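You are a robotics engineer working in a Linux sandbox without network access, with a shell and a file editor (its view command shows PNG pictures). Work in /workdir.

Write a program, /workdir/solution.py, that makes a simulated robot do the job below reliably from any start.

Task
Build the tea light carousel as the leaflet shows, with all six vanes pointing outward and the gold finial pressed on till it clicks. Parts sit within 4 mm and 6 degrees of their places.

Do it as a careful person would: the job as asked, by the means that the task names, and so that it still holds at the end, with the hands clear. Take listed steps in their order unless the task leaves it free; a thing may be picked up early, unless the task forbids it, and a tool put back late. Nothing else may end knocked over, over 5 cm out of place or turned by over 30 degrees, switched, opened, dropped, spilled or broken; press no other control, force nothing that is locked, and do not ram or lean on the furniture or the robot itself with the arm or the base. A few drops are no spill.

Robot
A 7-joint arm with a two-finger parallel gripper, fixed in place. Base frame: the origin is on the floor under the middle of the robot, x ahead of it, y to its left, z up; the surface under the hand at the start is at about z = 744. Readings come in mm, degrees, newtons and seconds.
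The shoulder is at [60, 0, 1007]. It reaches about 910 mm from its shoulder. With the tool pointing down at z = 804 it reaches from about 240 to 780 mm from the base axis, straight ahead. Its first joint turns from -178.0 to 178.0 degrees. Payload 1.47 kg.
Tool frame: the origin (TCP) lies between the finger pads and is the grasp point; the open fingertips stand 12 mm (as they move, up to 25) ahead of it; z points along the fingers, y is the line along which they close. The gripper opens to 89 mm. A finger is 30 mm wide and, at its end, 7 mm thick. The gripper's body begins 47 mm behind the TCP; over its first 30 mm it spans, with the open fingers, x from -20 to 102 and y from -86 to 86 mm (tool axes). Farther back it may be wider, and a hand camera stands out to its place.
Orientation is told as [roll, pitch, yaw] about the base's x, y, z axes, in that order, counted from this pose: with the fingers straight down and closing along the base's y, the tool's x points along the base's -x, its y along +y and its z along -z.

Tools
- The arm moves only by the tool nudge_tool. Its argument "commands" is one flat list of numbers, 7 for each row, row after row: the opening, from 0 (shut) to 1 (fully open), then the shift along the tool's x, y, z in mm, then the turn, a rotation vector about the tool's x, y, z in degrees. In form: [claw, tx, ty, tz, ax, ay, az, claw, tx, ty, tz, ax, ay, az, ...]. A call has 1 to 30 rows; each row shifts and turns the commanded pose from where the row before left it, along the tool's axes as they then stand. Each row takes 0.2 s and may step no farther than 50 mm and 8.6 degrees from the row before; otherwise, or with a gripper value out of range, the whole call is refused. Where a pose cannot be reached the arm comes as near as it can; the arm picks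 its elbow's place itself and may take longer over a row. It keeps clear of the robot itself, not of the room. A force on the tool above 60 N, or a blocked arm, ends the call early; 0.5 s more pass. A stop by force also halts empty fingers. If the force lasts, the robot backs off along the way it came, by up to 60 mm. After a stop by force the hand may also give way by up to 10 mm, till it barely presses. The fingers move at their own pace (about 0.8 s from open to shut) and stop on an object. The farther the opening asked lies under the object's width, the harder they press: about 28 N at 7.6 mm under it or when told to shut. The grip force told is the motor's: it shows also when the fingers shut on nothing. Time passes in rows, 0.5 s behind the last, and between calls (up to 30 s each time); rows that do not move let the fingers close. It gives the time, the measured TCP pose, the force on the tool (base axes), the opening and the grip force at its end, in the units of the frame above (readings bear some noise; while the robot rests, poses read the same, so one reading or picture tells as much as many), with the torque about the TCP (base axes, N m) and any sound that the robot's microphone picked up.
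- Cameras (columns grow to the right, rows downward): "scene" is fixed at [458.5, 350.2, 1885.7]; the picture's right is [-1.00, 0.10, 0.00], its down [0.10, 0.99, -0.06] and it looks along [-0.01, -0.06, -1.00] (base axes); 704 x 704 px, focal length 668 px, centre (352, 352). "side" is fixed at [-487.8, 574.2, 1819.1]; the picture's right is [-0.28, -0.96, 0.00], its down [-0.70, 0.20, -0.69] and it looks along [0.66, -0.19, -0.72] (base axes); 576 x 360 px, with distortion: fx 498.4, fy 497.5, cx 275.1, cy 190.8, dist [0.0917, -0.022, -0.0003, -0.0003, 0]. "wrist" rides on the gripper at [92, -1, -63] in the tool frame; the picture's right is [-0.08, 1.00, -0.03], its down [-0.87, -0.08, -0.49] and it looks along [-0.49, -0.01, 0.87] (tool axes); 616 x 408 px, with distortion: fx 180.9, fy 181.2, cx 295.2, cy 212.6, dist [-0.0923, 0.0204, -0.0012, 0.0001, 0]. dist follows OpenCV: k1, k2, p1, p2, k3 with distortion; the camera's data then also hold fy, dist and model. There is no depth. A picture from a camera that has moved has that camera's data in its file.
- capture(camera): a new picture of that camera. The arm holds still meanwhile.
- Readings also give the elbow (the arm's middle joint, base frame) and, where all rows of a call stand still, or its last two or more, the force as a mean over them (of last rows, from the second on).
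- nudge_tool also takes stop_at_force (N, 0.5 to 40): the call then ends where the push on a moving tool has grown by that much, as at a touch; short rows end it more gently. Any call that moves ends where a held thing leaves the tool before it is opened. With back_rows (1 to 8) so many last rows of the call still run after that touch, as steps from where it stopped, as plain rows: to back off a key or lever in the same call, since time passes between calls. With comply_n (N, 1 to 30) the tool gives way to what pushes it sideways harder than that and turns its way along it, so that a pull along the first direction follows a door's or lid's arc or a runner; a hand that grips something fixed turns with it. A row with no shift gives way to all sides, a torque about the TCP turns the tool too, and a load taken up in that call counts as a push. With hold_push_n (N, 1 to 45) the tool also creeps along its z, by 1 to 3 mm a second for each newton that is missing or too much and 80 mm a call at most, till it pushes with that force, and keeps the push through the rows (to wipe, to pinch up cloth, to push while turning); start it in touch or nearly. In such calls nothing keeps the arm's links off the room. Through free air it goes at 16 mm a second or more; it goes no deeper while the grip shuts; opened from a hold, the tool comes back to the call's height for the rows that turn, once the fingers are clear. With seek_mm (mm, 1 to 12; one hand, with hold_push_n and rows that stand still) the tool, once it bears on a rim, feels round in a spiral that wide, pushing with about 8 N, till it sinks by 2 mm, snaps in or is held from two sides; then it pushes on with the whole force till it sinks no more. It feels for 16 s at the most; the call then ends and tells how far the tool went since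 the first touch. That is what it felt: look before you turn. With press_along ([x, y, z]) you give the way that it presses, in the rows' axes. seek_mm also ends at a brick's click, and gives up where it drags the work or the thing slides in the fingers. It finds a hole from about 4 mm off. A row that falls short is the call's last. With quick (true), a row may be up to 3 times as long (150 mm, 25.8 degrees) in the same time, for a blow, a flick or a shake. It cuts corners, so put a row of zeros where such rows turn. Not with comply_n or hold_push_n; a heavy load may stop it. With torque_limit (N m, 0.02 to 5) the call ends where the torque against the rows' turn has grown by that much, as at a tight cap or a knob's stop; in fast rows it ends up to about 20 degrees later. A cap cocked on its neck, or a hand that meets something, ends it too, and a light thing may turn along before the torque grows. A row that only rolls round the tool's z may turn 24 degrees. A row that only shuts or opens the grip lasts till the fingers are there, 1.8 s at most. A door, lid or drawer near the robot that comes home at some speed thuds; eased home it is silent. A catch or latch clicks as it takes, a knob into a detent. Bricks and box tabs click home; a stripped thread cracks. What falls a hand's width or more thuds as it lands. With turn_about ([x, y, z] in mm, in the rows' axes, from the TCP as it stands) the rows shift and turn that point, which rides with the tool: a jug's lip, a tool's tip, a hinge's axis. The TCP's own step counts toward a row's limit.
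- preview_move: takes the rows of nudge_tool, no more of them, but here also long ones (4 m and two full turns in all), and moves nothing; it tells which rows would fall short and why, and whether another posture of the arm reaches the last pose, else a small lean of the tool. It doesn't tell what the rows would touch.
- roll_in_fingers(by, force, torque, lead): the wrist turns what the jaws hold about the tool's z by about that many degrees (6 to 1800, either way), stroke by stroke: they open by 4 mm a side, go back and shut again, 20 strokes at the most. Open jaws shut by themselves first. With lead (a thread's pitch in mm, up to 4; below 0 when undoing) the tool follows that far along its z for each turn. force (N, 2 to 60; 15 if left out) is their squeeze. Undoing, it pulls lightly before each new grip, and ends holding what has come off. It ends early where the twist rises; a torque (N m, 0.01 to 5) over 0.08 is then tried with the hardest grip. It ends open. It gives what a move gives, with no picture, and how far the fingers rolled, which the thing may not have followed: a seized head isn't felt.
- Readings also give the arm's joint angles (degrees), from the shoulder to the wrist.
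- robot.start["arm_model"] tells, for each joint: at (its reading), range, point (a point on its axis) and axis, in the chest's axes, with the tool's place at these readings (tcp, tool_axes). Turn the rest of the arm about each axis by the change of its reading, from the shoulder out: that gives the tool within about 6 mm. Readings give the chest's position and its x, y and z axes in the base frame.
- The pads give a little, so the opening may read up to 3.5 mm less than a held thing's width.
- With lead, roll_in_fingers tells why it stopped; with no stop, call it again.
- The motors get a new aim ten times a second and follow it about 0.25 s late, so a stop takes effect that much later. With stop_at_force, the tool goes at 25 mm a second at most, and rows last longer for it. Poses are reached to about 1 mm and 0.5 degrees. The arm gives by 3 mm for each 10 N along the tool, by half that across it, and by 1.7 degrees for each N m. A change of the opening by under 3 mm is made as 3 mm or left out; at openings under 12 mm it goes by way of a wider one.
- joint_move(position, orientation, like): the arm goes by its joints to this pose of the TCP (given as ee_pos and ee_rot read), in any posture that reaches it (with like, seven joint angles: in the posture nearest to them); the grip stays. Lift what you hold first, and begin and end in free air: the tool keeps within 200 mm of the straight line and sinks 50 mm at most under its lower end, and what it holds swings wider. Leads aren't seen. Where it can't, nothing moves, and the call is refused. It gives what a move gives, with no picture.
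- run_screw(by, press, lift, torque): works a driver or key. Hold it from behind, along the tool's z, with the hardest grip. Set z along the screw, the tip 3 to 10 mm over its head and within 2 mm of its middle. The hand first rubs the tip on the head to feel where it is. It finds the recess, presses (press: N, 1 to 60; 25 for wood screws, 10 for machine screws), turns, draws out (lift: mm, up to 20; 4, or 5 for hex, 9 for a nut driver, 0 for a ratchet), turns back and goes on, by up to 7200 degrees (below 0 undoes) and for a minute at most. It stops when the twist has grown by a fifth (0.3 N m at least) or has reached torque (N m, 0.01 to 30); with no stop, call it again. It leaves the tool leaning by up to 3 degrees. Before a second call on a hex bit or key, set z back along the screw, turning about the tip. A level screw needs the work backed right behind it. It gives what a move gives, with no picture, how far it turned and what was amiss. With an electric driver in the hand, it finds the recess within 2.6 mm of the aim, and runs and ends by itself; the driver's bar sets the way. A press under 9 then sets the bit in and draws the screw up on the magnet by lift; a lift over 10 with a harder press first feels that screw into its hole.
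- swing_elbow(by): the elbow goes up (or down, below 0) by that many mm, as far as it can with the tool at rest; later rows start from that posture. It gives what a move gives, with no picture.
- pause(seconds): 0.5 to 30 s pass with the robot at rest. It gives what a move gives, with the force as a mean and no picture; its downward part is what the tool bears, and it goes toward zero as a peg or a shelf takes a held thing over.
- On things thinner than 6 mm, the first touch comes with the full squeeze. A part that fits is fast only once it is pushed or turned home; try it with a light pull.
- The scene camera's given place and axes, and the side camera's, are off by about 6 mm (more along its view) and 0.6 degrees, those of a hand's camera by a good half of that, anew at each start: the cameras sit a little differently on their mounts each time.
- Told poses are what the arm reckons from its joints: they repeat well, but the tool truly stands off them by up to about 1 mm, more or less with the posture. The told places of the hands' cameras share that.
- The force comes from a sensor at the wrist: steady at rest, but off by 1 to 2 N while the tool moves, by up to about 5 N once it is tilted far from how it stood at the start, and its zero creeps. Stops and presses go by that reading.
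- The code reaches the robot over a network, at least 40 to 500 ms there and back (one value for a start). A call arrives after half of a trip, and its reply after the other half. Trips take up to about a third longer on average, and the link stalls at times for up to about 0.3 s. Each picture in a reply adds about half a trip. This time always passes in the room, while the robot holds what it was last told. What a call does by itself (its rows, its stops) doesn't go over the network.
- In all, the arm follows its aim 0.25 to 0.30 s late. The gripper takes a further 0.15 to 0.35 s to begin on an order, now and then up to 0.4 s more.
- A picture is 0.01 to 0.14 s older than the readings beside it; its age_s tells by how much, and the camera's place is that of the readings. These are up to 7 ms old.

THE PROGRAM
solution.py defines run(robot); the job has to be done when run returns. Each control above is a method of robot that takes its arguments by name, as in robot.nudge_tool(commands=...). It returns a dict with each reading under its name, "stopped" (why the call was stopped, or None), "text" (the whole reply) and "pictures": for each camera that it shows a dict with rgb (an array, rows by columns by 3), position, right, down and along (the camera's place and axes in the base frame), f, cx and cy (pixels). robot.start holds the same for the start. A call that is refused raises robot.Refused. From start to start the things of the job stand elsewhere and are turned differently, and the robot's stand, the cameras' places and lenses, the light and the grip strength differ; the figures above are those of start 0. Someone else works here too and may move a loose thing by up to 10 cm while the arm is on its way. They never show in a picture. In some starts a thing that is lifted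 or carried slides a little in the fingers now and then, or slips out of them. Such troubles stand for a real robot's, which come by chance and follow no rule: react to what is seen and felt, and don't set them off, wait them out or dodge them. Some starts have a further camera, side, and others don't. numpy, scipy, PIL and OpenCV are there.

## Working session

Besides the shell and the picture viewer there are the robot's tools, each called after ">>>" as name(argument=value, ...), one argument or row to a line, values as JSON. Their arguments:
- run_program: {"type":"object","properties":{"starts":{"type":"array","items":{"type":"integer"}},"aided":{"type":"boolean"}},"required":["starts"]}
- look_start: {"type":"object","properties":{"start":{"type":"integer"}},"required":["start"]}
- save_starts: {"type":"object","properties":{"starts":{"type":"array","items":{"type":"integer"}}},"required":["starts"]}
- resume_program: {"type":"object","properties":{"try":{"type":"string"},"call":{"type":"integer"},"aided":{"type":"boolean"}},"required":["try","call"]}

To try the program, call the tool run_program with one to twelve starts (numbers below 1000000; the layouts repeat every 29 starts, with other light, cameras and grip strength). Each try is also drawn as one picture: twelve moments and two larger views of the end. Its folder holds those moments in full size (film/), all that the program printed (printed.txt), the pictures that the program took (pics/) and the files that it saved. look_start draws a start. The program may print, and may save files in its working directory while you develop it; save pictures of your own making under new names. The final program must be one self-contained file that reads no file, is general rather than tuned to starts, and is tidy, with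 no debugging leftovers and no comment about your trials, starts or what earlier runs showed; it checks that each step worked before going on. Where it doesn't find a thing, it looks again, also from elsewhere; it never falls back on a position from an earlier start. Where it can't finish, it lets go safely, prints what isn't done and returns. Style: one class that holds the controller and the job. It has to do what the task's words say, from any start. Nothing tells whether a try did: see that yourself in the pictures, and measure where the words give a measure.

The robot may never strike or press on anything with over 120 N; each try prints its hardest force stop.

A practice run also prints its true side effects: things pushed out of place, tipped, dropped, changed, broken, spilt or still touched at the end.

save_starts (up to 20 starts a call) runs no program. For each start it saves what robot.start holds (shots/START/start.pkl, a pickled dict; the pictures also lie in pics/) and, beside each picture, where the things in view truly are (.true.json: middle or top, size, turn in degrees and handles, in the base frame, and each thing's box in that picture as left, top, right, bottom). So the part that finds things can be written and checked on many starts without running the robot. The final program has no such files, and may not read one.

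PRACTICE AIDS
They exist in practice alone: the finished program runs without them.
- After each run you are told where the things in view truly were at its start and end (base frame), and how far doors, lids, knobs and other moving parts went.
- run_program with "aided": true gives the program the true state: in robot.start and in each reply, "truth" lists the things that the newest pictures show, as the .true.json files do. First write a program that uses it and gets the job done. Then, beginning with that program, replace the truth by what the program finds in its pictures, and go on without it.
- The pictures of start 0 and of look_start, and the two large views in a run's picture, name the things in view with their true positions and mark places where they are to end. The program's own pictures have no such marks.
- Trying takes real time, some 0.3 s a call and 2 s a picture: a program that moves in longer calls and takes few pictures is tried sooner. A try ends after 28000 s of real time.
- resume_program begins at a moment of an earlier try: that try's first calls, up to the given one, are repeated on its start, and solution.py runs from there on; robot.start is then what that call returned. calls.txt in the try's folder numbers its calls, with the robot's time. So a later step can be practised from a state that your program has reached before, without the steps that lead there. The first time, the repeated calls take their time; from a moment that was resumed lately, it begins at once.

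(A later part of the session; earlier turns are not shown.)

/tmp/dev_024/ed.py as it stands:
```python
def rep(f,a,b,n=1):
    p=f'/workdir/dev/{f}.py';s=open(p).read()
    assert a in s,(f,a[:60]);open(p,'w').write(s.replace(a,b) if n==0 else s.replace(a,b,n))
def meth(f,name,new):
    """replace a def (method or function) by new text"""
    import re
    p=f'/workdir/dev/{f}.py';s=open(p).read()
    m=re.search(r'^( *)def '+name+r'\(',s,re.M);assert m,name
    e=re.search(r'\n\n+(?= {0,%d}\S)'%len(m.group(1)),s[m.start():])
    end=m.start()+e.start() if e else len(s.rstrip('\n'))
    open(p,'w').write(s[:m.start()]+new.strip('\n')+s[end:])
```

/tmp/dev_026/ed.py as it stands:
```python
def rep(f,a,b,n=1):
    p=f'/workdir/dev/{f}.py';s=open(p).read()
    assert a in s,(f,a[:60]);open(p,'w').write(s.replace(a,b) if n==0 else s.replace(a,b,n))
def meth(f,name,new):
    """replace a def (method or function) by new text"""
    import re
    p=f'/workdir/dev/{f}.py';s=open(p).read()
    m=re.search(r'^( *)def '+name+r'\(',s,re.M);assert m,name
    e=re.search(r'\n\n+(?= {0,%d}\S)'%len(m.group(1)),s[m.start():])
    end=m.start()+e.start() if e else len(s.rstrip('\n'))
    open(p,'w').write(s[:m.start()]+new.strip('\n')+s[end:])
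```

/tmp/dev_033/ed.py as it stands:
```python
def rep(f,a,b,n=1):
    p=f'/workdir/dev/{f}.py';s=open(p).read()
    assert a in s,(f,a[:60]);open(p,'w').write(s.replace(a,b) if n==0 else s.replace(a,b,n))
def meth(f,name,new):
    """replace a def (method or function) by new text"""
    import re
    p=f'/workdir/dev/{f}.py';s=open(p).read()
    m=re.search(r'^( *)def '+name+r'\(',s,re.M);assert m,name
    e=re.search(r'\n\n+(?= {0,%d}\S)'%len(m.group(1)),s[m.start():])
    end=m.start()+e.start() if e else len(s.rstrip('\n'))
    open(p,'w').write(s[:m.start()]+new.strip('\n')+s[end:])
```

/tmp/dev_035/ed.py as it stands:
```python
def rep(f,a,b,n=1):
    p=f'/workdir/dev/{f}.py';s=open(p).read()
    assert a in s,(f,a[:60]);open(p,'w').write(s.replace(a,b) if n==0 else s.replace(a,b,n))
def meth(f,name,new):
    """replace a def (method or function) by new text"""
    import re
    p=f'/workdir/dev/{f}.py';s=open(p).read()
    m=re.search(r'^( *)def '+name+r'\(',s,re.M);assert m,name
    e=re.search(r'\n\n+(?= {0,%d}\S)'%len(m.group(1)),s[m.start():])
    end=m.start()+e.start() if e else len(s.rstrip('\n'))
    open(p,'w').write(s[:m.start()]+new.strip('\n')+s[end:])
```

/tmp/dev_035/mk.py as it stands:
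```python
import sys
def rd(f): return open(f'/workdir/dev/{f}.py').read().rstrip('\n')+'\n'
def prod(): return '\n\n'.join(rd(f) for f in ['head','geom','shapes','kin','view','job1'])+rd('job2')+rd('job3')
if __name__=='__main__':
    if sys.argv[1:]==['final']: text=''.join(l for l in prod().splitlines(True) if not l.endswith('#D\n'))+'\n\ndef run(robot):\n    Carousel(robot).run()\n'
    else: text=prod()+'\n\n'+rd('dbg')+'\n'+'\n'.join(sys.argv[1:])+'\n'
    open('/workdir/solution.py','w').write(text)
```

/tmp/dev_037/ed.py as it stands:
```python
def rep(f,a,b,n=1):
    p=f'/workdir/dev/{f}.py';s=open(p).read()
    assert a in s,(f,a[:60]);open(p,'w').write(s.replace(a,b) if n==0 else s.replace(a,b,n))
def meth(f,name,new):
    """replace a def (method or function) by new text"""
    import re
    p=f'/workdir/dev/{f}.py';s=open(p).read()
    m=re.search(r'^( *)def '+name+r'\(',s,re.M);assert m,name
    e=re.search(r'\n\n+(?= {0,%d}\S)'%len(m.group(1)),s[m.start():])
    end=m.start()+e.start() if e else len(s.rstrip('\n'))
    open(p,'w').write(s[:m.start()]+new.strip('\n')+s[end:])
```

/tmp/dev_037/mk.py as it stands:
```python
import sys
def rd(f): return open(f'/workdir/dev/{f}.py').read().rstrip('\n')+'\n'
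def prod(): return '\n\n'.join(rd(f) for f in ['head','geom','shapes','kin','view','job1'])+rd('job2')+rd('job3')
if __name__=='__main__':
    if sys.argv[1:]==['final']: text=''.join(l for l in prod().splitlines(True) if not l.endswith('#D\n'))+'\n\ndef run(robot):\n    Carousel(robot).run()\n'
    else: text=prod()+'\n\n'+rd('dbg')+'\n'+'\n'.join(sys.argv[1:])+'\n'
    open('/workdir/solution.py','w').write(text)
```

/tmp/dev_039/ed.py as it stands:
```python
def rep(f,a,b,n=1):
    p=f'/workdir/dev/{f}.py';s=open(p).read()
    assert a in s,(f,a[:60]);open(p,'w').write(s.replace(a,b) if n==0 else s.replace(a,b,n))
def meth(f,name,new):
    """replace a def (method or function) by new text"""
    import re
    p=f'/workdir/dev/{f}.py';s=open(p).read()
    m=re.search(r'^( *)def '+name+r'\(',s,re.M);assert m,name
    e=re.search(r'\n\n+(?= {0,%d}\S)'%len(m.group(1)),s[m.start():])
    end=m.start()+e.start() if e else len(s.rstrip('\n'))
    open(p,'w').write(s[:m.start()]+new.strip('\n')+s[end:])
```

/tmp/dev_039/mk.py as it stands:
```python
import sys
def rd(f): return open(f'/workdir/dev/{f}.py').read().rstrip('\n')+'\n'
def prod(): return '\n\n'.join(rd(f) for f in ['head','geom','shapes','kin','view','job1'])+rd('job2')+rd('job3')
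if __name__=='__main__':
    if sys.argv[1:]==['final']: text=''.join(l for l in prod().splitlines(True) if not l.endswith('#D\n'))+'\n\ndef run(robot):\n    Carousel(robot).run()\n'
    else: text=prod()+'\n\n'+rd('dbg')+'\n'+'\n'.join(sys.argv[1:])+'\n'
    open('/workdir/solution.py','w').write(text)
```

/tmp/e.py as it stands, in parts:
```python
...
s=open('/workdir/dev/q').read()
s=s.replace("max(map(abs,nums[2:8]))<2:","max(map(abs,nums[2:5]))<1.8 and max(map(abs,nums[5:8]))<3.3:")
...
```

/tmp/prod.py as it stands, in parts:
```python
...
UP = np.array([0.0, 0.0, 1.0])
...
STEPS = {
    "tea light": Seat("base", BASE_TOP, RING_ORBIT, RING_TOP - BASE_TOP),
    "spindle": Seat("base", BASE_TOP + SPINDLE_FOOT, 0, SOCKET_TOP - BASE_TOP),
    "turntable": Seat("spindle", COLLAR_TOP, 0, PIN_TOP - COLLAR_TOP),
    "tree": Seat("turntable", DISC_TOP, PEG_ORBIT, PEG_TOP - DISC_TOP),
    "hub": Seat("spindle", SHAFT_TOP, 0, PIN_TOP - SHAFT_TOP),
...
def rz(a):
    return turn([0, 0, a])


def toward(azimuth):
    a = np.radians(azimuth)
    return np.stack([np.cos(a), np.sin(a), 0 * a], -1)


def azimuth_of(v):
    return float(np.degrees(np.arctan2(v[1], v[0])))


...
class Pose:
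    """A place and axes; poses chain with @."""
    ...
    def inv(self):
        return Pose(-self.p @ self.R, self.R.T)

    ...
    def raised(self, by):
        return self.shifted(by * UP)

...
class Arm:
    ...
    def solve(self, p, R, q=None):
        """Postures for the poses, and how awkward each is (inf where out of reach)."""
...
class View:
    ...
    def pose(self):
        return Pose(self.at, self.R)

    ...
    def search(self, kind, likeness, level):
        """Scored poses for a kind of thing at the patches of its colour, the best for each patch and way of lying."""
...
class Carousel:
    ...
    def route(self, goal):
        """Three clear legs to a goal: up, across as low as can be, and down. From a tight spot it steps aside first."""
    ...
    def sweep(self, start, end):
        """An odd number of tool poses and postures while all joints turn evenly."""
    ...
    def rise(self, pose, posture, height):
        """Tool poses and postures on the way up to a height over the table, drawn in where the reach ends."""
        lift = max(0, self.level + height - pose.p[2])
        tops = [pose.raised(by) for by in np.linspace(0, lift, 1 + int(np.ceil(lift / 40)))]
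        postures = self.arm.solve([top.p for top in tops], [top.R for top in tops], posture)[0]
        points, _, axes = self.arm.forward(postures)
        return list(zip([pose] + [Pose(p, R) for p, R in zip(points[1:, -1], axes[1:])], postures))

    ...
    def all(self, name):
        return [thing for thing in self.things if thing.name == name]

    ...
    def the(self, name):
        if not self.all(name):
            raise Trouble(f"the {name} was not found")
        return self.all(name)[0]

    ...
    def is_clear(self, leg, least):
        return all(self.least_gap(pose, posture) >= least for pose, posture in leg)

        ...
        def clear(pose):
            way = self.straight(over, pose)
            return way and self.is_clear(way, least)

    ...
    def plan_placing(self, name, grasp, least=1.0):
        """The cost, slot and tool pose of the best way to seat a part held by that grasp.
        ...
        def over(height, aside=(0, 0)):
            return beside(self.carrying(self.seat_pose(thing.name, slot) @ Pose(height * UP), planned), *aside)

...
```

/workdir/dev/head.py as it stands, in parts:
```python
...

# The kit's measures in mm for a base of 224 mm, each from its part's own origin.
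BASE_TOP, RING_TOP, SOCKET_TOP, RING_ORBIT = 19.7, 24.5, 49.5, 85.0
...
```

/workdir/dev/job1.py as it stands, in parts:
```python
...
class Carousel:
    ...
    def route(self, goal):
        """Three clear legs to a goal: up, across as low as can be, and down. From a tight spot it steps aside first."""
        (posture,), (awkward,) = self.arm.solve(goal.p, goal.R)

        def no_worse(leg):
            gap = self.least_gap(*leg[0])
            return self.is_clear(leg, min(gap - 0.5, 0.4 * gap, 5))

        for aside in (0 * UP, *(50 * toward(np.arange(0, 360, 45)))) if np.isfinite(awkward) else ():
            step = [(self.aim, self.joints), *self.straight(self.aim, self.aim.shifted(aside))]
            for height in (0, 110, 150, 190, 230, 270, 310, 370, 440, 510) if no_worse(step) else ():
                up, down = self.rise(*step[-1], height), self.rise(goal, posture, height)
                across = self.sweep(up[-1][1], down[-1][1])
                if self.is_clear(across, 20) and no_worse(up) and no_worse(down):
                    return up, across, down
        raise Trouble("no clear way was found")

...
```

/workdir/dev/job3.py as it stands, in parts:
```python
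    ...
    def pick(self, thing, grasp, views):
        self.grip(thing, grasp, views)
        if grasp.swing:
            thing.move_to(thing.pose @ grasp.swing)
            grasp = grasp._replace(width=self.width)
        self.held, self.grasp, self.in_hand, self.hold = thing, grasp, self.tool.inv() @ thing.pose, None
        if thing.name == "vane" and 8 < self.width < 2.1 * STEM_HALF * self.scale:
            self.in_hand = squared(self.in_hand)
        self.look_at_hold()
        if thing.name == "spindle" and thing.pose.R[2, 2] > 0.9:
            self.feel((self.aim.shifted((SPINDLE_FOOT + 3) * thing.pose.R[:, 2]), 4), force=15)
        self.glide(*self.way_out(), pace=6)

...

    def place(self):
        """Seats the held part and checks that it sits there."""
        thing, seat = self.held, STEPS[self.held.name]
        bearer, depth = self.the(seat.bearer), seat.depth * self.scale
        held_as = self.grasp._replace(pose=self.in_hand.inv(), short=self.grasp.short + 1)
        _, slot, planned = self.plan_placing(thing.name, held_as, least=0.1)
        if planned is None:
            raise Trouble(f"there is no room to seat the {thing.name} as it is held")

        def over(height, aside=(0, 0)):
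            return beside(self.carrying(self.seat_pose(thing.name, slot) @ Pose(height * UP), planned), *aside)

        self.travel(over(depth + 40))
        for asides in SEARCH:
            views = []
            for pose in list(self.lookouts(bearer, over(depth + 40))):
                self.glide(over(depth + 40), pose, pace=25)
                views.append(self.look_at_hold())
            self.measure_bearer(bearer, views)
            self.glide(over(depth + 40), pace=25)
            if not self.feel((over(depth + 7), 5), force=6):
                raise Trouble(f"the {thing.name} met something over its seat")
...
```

View /workdir/v/a.png

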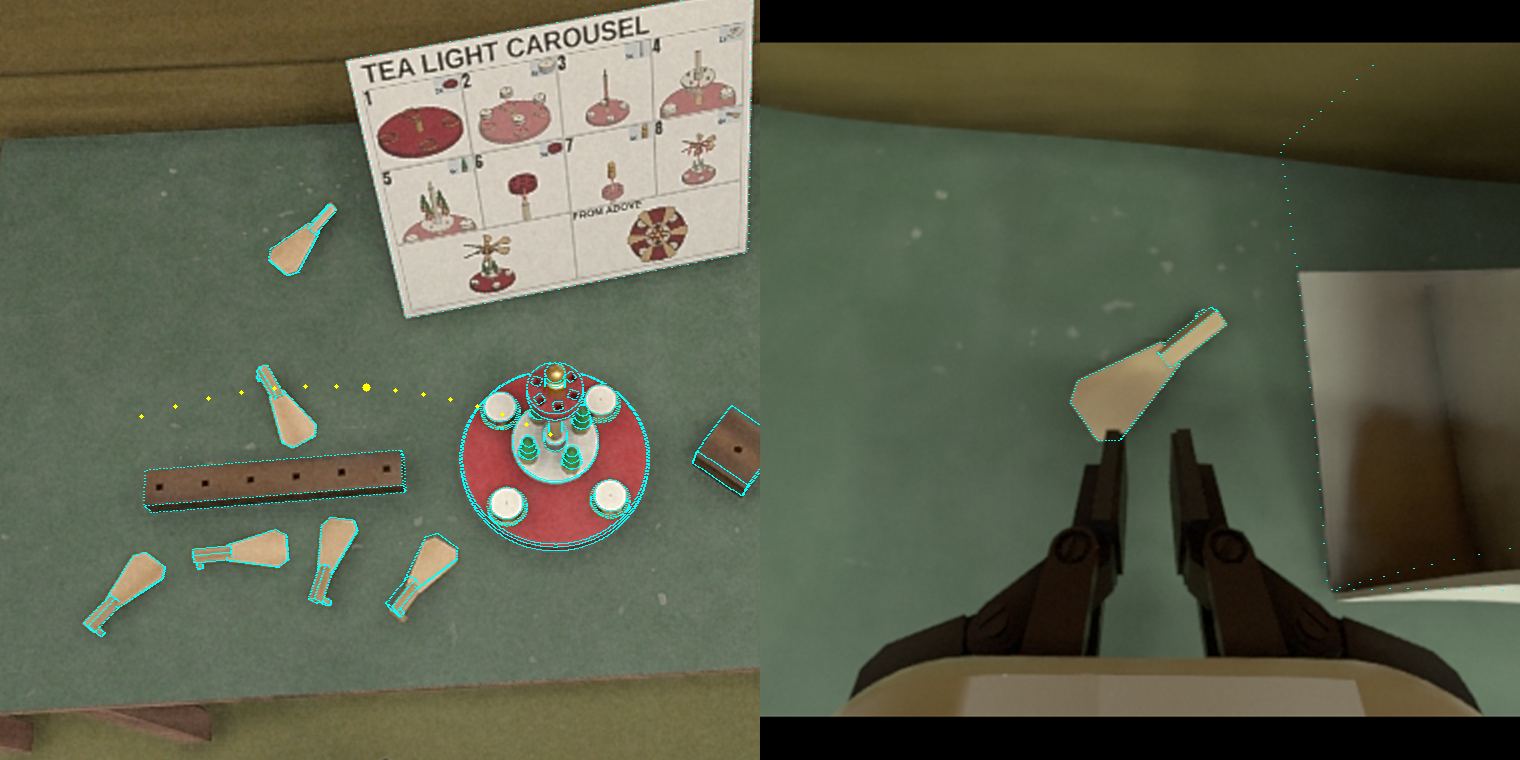

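```bash
cd /workdir && cat dev/slips; cat > dev/t16.py <<'EOF'
# where did slipped parts land
import re
rows=[]
for d in sorted(glob.glob('/workdir/runs/0*')):
    r=int(d.split('/')[-1][:3]);s=int(d.split('start')[-1].split('_')[0]) if re.search(r'start\d+$',d) else None
    if s is None or r<15 or not os.path.exists(d+'/log.pkl'): continue
    txt=open(d+'/printed.txt').read()
    ev=[(int(m.group(1)),m.group(2),'thud' in m.group(0)) for m in re.finditer(r'! (\d+) (stopped in row \d+: the held thing left|SIMDROP z -?\d+).*',txt)]
    if not ev: continue
    try: R=Run((r,s))
    except Exception as e: continue
    N=sorted(R.L)
    for n,what,thud in ev:
        b=[k for k in N if k<n and R.L[k].get('after',{}).get('held') is not None]
        a=[k for k in N if k>n and R.L[k]['cam']=='scene']
        if not b or not a: continue
        B=R.L[b[-1]]['after'];A=R.L[a[0]]['after'];name=B['things'][B['held']][0];p0=B['things'][B['held']][1][0]
        old=[t[1][0] for i,t in enumerate(B['things']) if t[0]==name and i!=B['held']]
        new=[t[1] for t in A['things'] if t[0]==name and all(np.linalg.norm(t[1][0]-o)>15 for o in old)]
        base=[t[1][0] for t in B['things'] if t[0]=='base'][0]
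        rad=lambda p:round(np.hypot(p[0]-60,p[1]))
        rows.append((name,r,s,n,what.replace('stopped in ','').split(':')[0],'thud' if thud else '',rad(p0),rad(base),[(rad(p),round(np.hypot(*(p-p0)[:2])),round(np.hypot(*(p-base)[:2]))) for p,_ in new]))
for x in sorted(rows):
    if 'SIM' not in x[4]: print(*x)
sim=[x for x in rows if 'SIM' in x[4]];print(len(sim))
for x in sim:
    if not x[-1] or x[-1][0][0]>max(x[6],x[7])+60: print(*x)
EOF
dev/x "exec(open('dev/t16.py').read())"
```

```text
#!/usr/bin/env python3
import glob,re,sys
lo=int(sys.argv[1]) if sys.argv[1:] else 0
for d in sorted(glob.glob('/workdir/runs/*')):
    if int(d.split('/')[-1][:3])<lo: continue
    try: L=open(d+'/printed.txt').read().split('\n')
    except: continue
    C={}
    for l in open(d+'/calls.txt'):
        m=re.match(r'\s*(\d+)',l)
        if m: C[int(m.group(1))]=l.strip()
    g=None;sim=False;picks=0
    for i,l in enumerate(L):
        m=re.match(r'(\d+) (\d+)s +fingers (\S+) (\S+) (\S+)',l)
        if m and float(m.group(5))>1.2: g=(int(m.group(1)),int(m.group(2)));sim=False;picks+=1
        if 'SIMDROP' in l: sim=True
        m=re.match(r'(?:  ! )?(\d+) ',l)
        if m: n=int(m.group(1))
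        if 'left the fingers' in l and not sim: print(d.split('/')[-1],l.split('the ')[1].split(' left')[0],'pick',picks,'grip',g,'n',n,C.get(n,'')[:50])
finial 37 93 358 row 11 thud 490 442 [(444, 56, 292)]
finial 39 127 380 row 8  306 438 [(463, 245, 274)]
hub 20 6 290 row 10  397 443 [(411, 136, 313)]
hub 35 76 322 row 6  650 488 [(640, 52, 449)]
hub 42 56 339 row 8  358 569 [(347, 11, 334)]
spindle 26 42 241 row 3  560 588 [(587, 71, 1)]
tea light 22 16 76 row 10  488 407 []
tea light 24 29 165 row 7  678 420 [(678, 0, 456)]
tea light 24 34 51 row 9  383 419 [(383, 1, 201)]
tea light 24 34 121 row 7  447 419 [(452, 6, 41)]
tea light 26 33 153 row 1  662 611 [(662, 0, 84)]
tea light 27 48 130 row 8  287 363 [(343, 110, 57)]
tea light 27 63 64 row 1  469 419 [(469, 1, 322)]
tea light 35 88 70 row 4  530 446 []
tea light 35 89 176 row 5  388 469 [(351, 131, 178)]
tree 15 6 173 row 12 thud 562 443 [(718, 301, 408)]
tree 22 16 273 row 9 thud 289 407 [(272, 199, 135)]
tree 27 47 204 row 9  540 487 [(541, 3, 275)]
tree 37 88 250 row 13 thud 403 445 [(574, 228, 384)]
tree 37 100 304 row 14 thud 823 588 [(1012, 189, 484)]
tree 38 117 243 row 13 thud 404 446 [(571, 202, 416)]
tree 38 118 311 row 14 thud 655 470 [(550, 189, 303)]
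tree 42 55 264 row 11 thud 674 579 [(672, 134, 312)]
tree 42 82 287 row 5  764 532 [(735, 33, 274)]
turntable 37 99 179 row 9  296 446 [(297, 4, 252)]
turntable 39 127 178 row 5  293 438 [(291, 2, 228)]
vane 15 6 424 row 1  460 443 [(459, 1, 21)]
vane 15 6 440 row 1  460 443 [(459, 1, 21)]
vane 20 6 491 row 7  739 443 [(756, 17, 405)]
vane 21 11 615 row 10  660 437 [(559, 101, 330)]
vane 22 13 563 row 8  497 587 [(508, 13, 244)]
vane 22 13 661 row 9 thud 577 587 [(530, 60, 382)]
vane 22 16 451 row 1 thud 426 407 [(544, 170, 180)]
vane 23 18 185 row 8 thud 542 487 [(496, 216, 234)]
vane 23 18 420 row 7  745 487 [(734, 12, 385)]
vane 27 58 502 row 10 thud 518 458 [(432, 208, 174)]
vane 34 71 433 row 25 thud 436 587 [(703, 467, 116)]
vane 34 71 575 row 5  694 587 [(683, 19, 287)]
vane 35 90 583 row 10  751 392 [(690, 64, 405)]
vane 35 91 489 row 18 thud 555 611 [(755, 228, 190)]
vane 36 66 132 row 1  509 463 [(537, 31, 280), (493, 605, 338)]
vane 36 90 57 row 7 thud 709 392 [(664, 51, 487)]
vane 36 91 43 row 3 thud 736 611 [(412, 660, 251)]
vane 37 91 460 row 18 thud 570 611 []
vane 37 93 459 row 10 thud 640 442 [(487, 610, 354)]
vane 37 98 424 row 9  610 437 [(518, 639, 190)]
vane 37 98 529 row 1 thud 481 437 [(466, 30, 77)]
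vane 39 125 532 row 9  503 486 [(599, 98, 113)]
vane 39 129 592 row 4 thud 544 587 [(483, 61, 125)]
vane 42 55 448 row 6  724 579 [(719, 5, 467)]
vane 42 55 475 row 14 thud 718 579 [(900, 318, 421)]
48
turntable 24 29 262 SIMDROP z 294 thud 481 419 []
tree 24 29 393 SIMDROP z 270 thud 621 419 [(705, 132, 448)]
tea light 24 30 182 SIMDROP z 95  675 446 []
tea light 24 31 67 SIMDROP z 94  515 470 []
tea light 24 37 145 SIMDROP z 82  623 462 []
tree 24 39 271 SIMDROP z 265 thud 387 523 [(673, 570, 250)]
finial 24 39 485 SIMDROP z 228 thud 468 523 [(623, 224, 146)]
vane 24 39 705 SIMDROP z 277 thud 479 523 [(611, 192, 211)]
turntable 26 41 281 SIMDROP z 293 thud 295 446 []
```

```bash
cd /workdir && ls runs/040_start20/pics | grep scene.png | tr '\n' ' '; python3 - <<'EOF'
import glob,cv2,numpy as np,json
F=sorted(glob.glob('/workdir/runs/040_start20/pics/*.png'))
S=[i for i,f in enumerate(F) if 'scene' in f and 200<int(f.split('/')[-1][:3])<500]
i=S[0];sel=F[i-2:i]+F[i+1:i+5]
ims=[]
for f in sel:
    im=cv2.imread(f);j=json.load(open(f[:-3]+'json'));print(f[-13:],np.round(j['position']),np.round(j['along'],2))
    cv2.putText(im,f[-13:-10],(5,20),0,0.7,(0,255,255),2);ims.append(im[:,60:540])
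cv2.imwrite('/workdir/v/a.png',np.vstack([np.hstack(ims[:3]),np.hstack(ims[3:])]))
EOF
```

```text
000_scene.png 005_scene.png 028_scene.png 050_scene.png 051_scene.png 301_scene.png 707_scene.png 293_wrist.png [ 641. -146.  846.] [-0.81 -0.41 -0.41]
295_wrist.png [ 642. -146.  801.] [-0.81 -0.41 -0.41]
304_wrist.png [ 669. -200.  846.] [-0.82 -0.4  -0.41]
307_wrist.png [ 642. -147.  846.] [-0.82 -0.4  -0.41]
309_wrist.png [ 640. -143.  801.] [-0.81 -0.43 -0.41]
312_wrist.png [ 640. -143.  781.] [-0.81 -0.43 -0.41]
```

View /workdir/v/a.png

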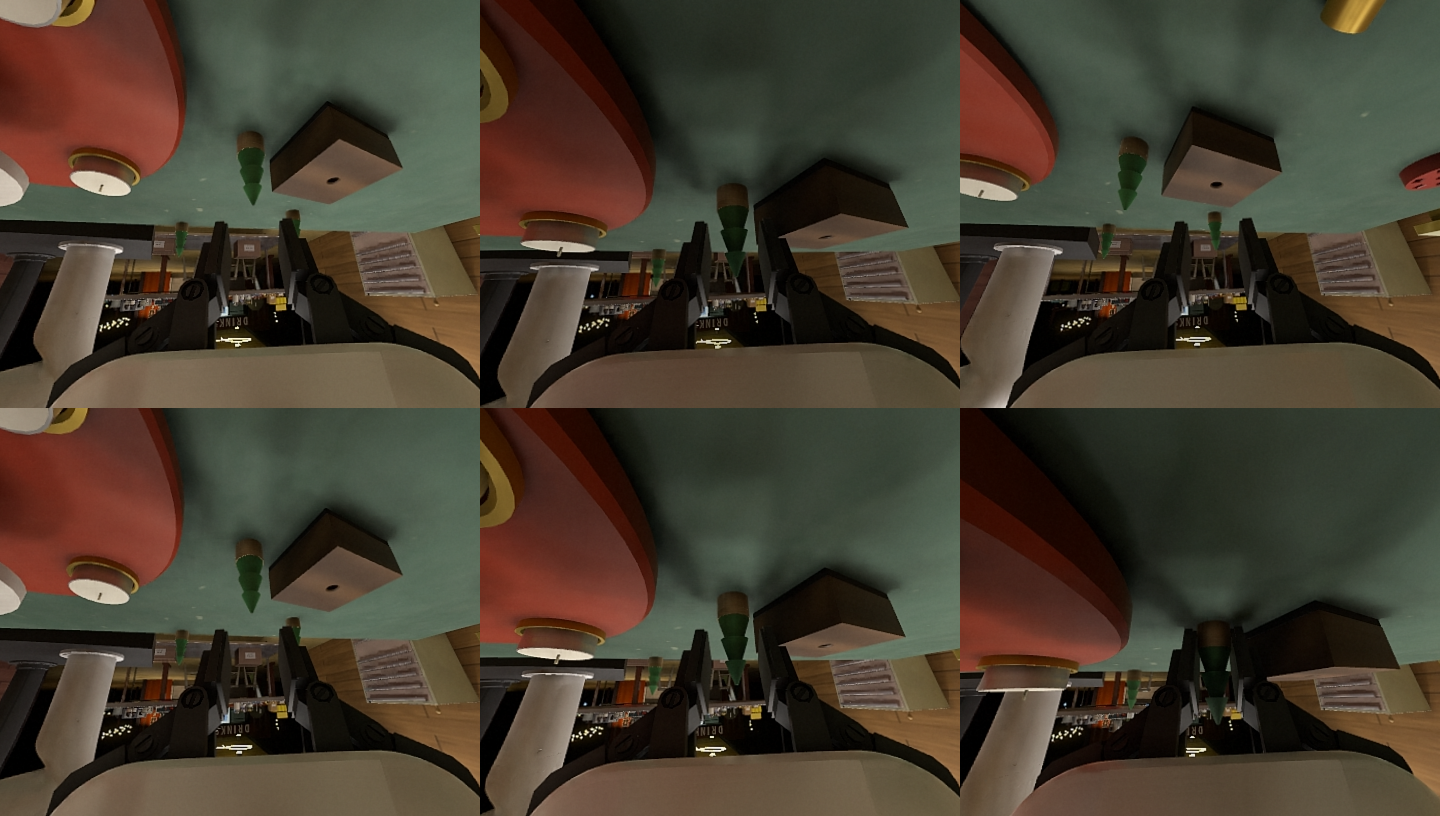

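```bash
cd /workdir && cat > /tmp/e4.py <<'EOF'
exec(open('/workdir/dev/ed.py').read())
rep('job3','''    def place(self):
''','''    def bring_alongside(self, goal):
        """Carries the load close over the table to the carousel's side, turned as for a goal, if such a way is clear.

        It is lifted high only there, well away from the table's edge and from the end of the reach."""
        low, start = self.rise(self.aim, self.joints, HEIGHTS[1])[-1]
        spots = [*self.the("base").pose.p[:2], low.p[2]] + 230 * toward(np.arange(0, 360, 15))
        outward, heading = (spots - self.arm.shoulder)[:, :2], azimuth_of(goal.p - self.arm.shoulder)
        axes = [rz(azimuth_of(way) - heading) @ goal.R for way in outward]
        postures, costs = self.arm.solve(spots, axes)
        costs += np.linalg.norm(spots - low.p, axis=1) / 100 + (np.linalg.norm(outward, axis=1) / 100 - 5.4) ** 2
        for index in np.argsort(costs)[:10]:
            if np.isfinite(costs[index]) and self.is_clear(self.sweep(start, postures[index]), 20):
                self.report('  alongside', spots[index], float(np.linalg.norm(outward[index])), float(np.linalg.norm(spots[index] - low.p)))  #D
                return self.travel(Pose(spots[index], axes[index]))
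        self.report('NOT ALONGSIDE')  #D
        return None

    def place(self):
''')
rep('job3','''        self.travel(over(depth + 40))
        for asides''','''        if bearer.name != "base":
            self.bring_alongside(over(depth + 40))
        self.travel(over(depth + 40))
        for asides''')
rep('job1','''for height in (0, 110, 150, 190, 230, 270, 310, 370, 440, 510) if''','''for height in HEIGHTS if''')
rep('head','''# The kit's measures''','''# Heights over the table at which the tool may travel.
HEIGHTS = (0, 110, 150, 190, 230, 270, 310, 370, 440, 510)

# The kit's measures''')
EOF
python3 /tmp/e4.py; cat > dev/t17.py <<'EOF'
import collections
class J(Dbg):
    def report(s,*a): pass
    def travel(s,goal):
        up,ac,dn=s.route(goal);s.legs.append((round(max(p.p[2] for p,_ in ac)-s.level),len(up),len(ac)//2,round(np.hypot(goal.p[0]-60,goal.p[1]))))
        s.aim=s.tool=goal;s.joints=dn[0][1]
tot=collections.Counter()
for r,st in RUNS:
    R=Run((r,st));N=sorted(R.L);out=[]
    for a,b,c in zip(N,N[1:],N[2:]):
        if (R.L[a]['by'],R.L[b]['by'],R.L[c]['by'])!=('grip','look_at_hold','look_at_hold'): continue
        j,v=R.at(b,'after',J);name=j.held.name
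        if STEPS[name].bearer=='base': continue
        j.aim=j.aim.raised(45);j.tool=j.aim;j.joints=j.arm.solve(j.aim.p,j.aim.R,j.joints)[0][0]
        c,slot,pl=j.plan_placing(name,j.grasp._replace(pose=j.in_hand.inv(),short=j.grasp.short+1),least=0.1)
        if pl is None: continue
        goal=pl.raised(STEPS[name].depth*j.scale+39);j.legs=[];t0=time.time()
        j.bring_alongside(goal);dt=time.time()-t0;j.travel(goal);tot[name,len(j.legs)]+=1
        out.append(f'{name[:2]}{j.legs}'.replace(' ',''))
    print(st,*out)
print(tot)
EOF
dev/x "RUNS=[(42,55),(42,24),(42,20),(42,50),(42,56)];exec(open('dev/t17.py').read())"
```

```text
55 tu[(110,1,7,478),(291,5,7,573)] tr[(110,1,7,532),(270,5,6,606)] tr[(110,1,23,532),(272,5,8,607)] tr[(110,1,35,591),(270,5,7,553)] tr[(111,2,41,591),(270,5,5,551)] hu[(110,1,8,591),(283,2,7,578)] fi[(282,5,27,576)] va[(110,1,24,597),(310,6,6,609)] va[(110,2,17,538),(312,6,6,589)] va[(110,1,11,538),(310,6,6,552)] va[(110,2,9,538),(313,6,6,609)] va[(110,1,9,478),(315,6,7,578)]
24 tu[(110,1,19,484),(294,4,6,538)] tr[(110,2,6,560),(270,6,7,564)] tr[(110,2,23,560),(270,6,5,560)] tr[(110,1,37,615),(273,5,7,508)] tr[(110,1,14,501),(270,5,5,502)] hu[(110,1,20,484),(282,4,7,533)] fi[(284,5,24,535)] va[(110,1,15,544),(310,6,6,566)] va[(110,2,27,484),(311,6,5,523)] va[(113,1,15,650),(324,6,7,518)] va[(370,9,23,554)] va[(110,1,15,484),(373,8,7,552)] va[(110,2,21,484),(310,6,6,504)]
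20 tu[(110,1,16,461),(293,4,6,446)] tr[(110,2,4,517),(272,5,7,467)] tr[(110,2,13,564),(276,5,5,461)] tr[(110,2,22,517),(274,5,8,409)] tr[(110,2,23,517),(275,6,6,404)] hu[(110,2,21,517),(287,2,7,437)] fi[(284,4,24,445)] va[(118,2,19,403),(312,6,7,464)] va[(110,1,14,514),(313,6,7,427)] va[(110,1,8,561),(319,6,6,418)] va[(110,1,8,514),(311,7,7,460)] va[(110,1,8,514),(312,7,5,451)] va[(110,2,14,514),(315,6,7,406)]
50 tu[(110,1,8,487),(294,4,6,410)] tr[(110,1,6,480),(271,5,6,429)] tr[(110,1,9,480),(271,6,7,424)] tr[(110,1,29,526),(279,5,6,372)] tr[(110,1,34,526),(280,5,8,366)] hu[(110,1,20,480),(282,3,7,398)] fi[(110,2,20,480),(285,1,7,390)] va[(110,1,7,487),(311,6,6,430)] va[(110,1,7,564),(322,7,6,399)] va[(110,2,29,487),(315,6,6,374)] va[(110,1,8,480),(311,6,6,424)] va[(110,1,27,480),(312,6,7,405)] va[(110,1,18,435),(312,6,7,371)]
56 tu[(110,2,22,494),(292,4,6,570)] tr[(110,2,16,557),(270,6,6,596)] tr[(110,1,15,497),(274,5,8,600)] tr[(110,1,8,497),(271,5,7,545)] tr[(110,1,38,615),(272,5,6,539)] hu[(110,1,9,494),(281,3,7,569)] fi[(284,4,17,571)] va[(110,1,28,554),(311,7,6,590)] va[(110,1,10,554),(311,7,7,586)] va[(110,1,12,494),(311,7,6,541)] va[(110,1,9,436),(317,6,6,560)] va[(110,2,12,494),(316,6,7,602)] va[(110,1,11,494),(312,6,7,553)]
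Counter({('vane', 2): 28, ('tree', 2): 20, ('turntable', 2): 5, ('hub', 2): 5, ('finial', 1): 4, ('vane', 1): 1, ('finial', 2): 1})
```

```bash
cd /workdir && cat > /tmp/e5.py <<'EOF'
exec(open('/workdir/dev/ed.py').read())
meth('job3','bring_alongside','''
    def bring_alongside(self, goal):
        """Carries the load close over the table to the carousel's side, turned as for a goal, if such a way is clear.

        It is lifted high only there, well away from the table's edge and from the end of the reach."""
        spots = self.the("base").pose.p + 230 * toward(np.arange(0, 360, 15))
        outward, heading = (spots - self.arm.shoulder)[:, :2], azimuth_of(goal.p - self.arm.shoulder)
        axes = [rz(azimuth_of(way) - heading) @ goal.R for way in outward]
        costs = np.linalg.norm(spots - self.aim.p, axis=1) / 100 + (np.linalg.norm(outward, axis=1) / 100 - 5.4) ** 2
        for height in HEIGHTS[1:3]:
            start = self.rise(self.aim, self.joints, height)[-1][1]
            postures, awkward = self.arm.solve(spots + height * UP, axes)
            for index in np.argsort(costs + awkward)[:10]:
                if np.isfinite(awkward[index]) and self.is_clear(self.sweep(start, postures[index]), 20):
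                    self.travel(Pose(spots[index], axes[index]).raised(height))
                    return
        self.report('NOT ALONGSIDE')  #D
''')
EOF
python3 /tmp/e5.py; dev/x "RUNS=[(42,55),(42,24),(42,20),(42,56),(39,125),(39,127),(38,117)];exec(open('dev/t17.py').read())" | grep -o "fi\[[^]]*\]\|Counter.*"; python3 dev/mk.py
```

```text
fi[(150,2,25,418),(282,2,7,576)]
fi[(150,2,22,615),(284,2,7,535)]
fi[(150,1,21,465),(284,2,7,445)]
fi[(284,4,17,571)]
fi[(150,3,19,533),(278,3,7,493)]
fi[(110,1,21,459),(288,1,7,451)]
fi[(110,1,23,527),(291,3,7,451)]
fi[(110,2,17,504),(292,2,7,443)]
Counter({('vane', 2): 40, ('tree', 2): 28, ('turntable', 2): 7, ('hub', 2): 7, ('finial', 2): 7, ('vane', 1): 2, ('finial', 1): 1})
```

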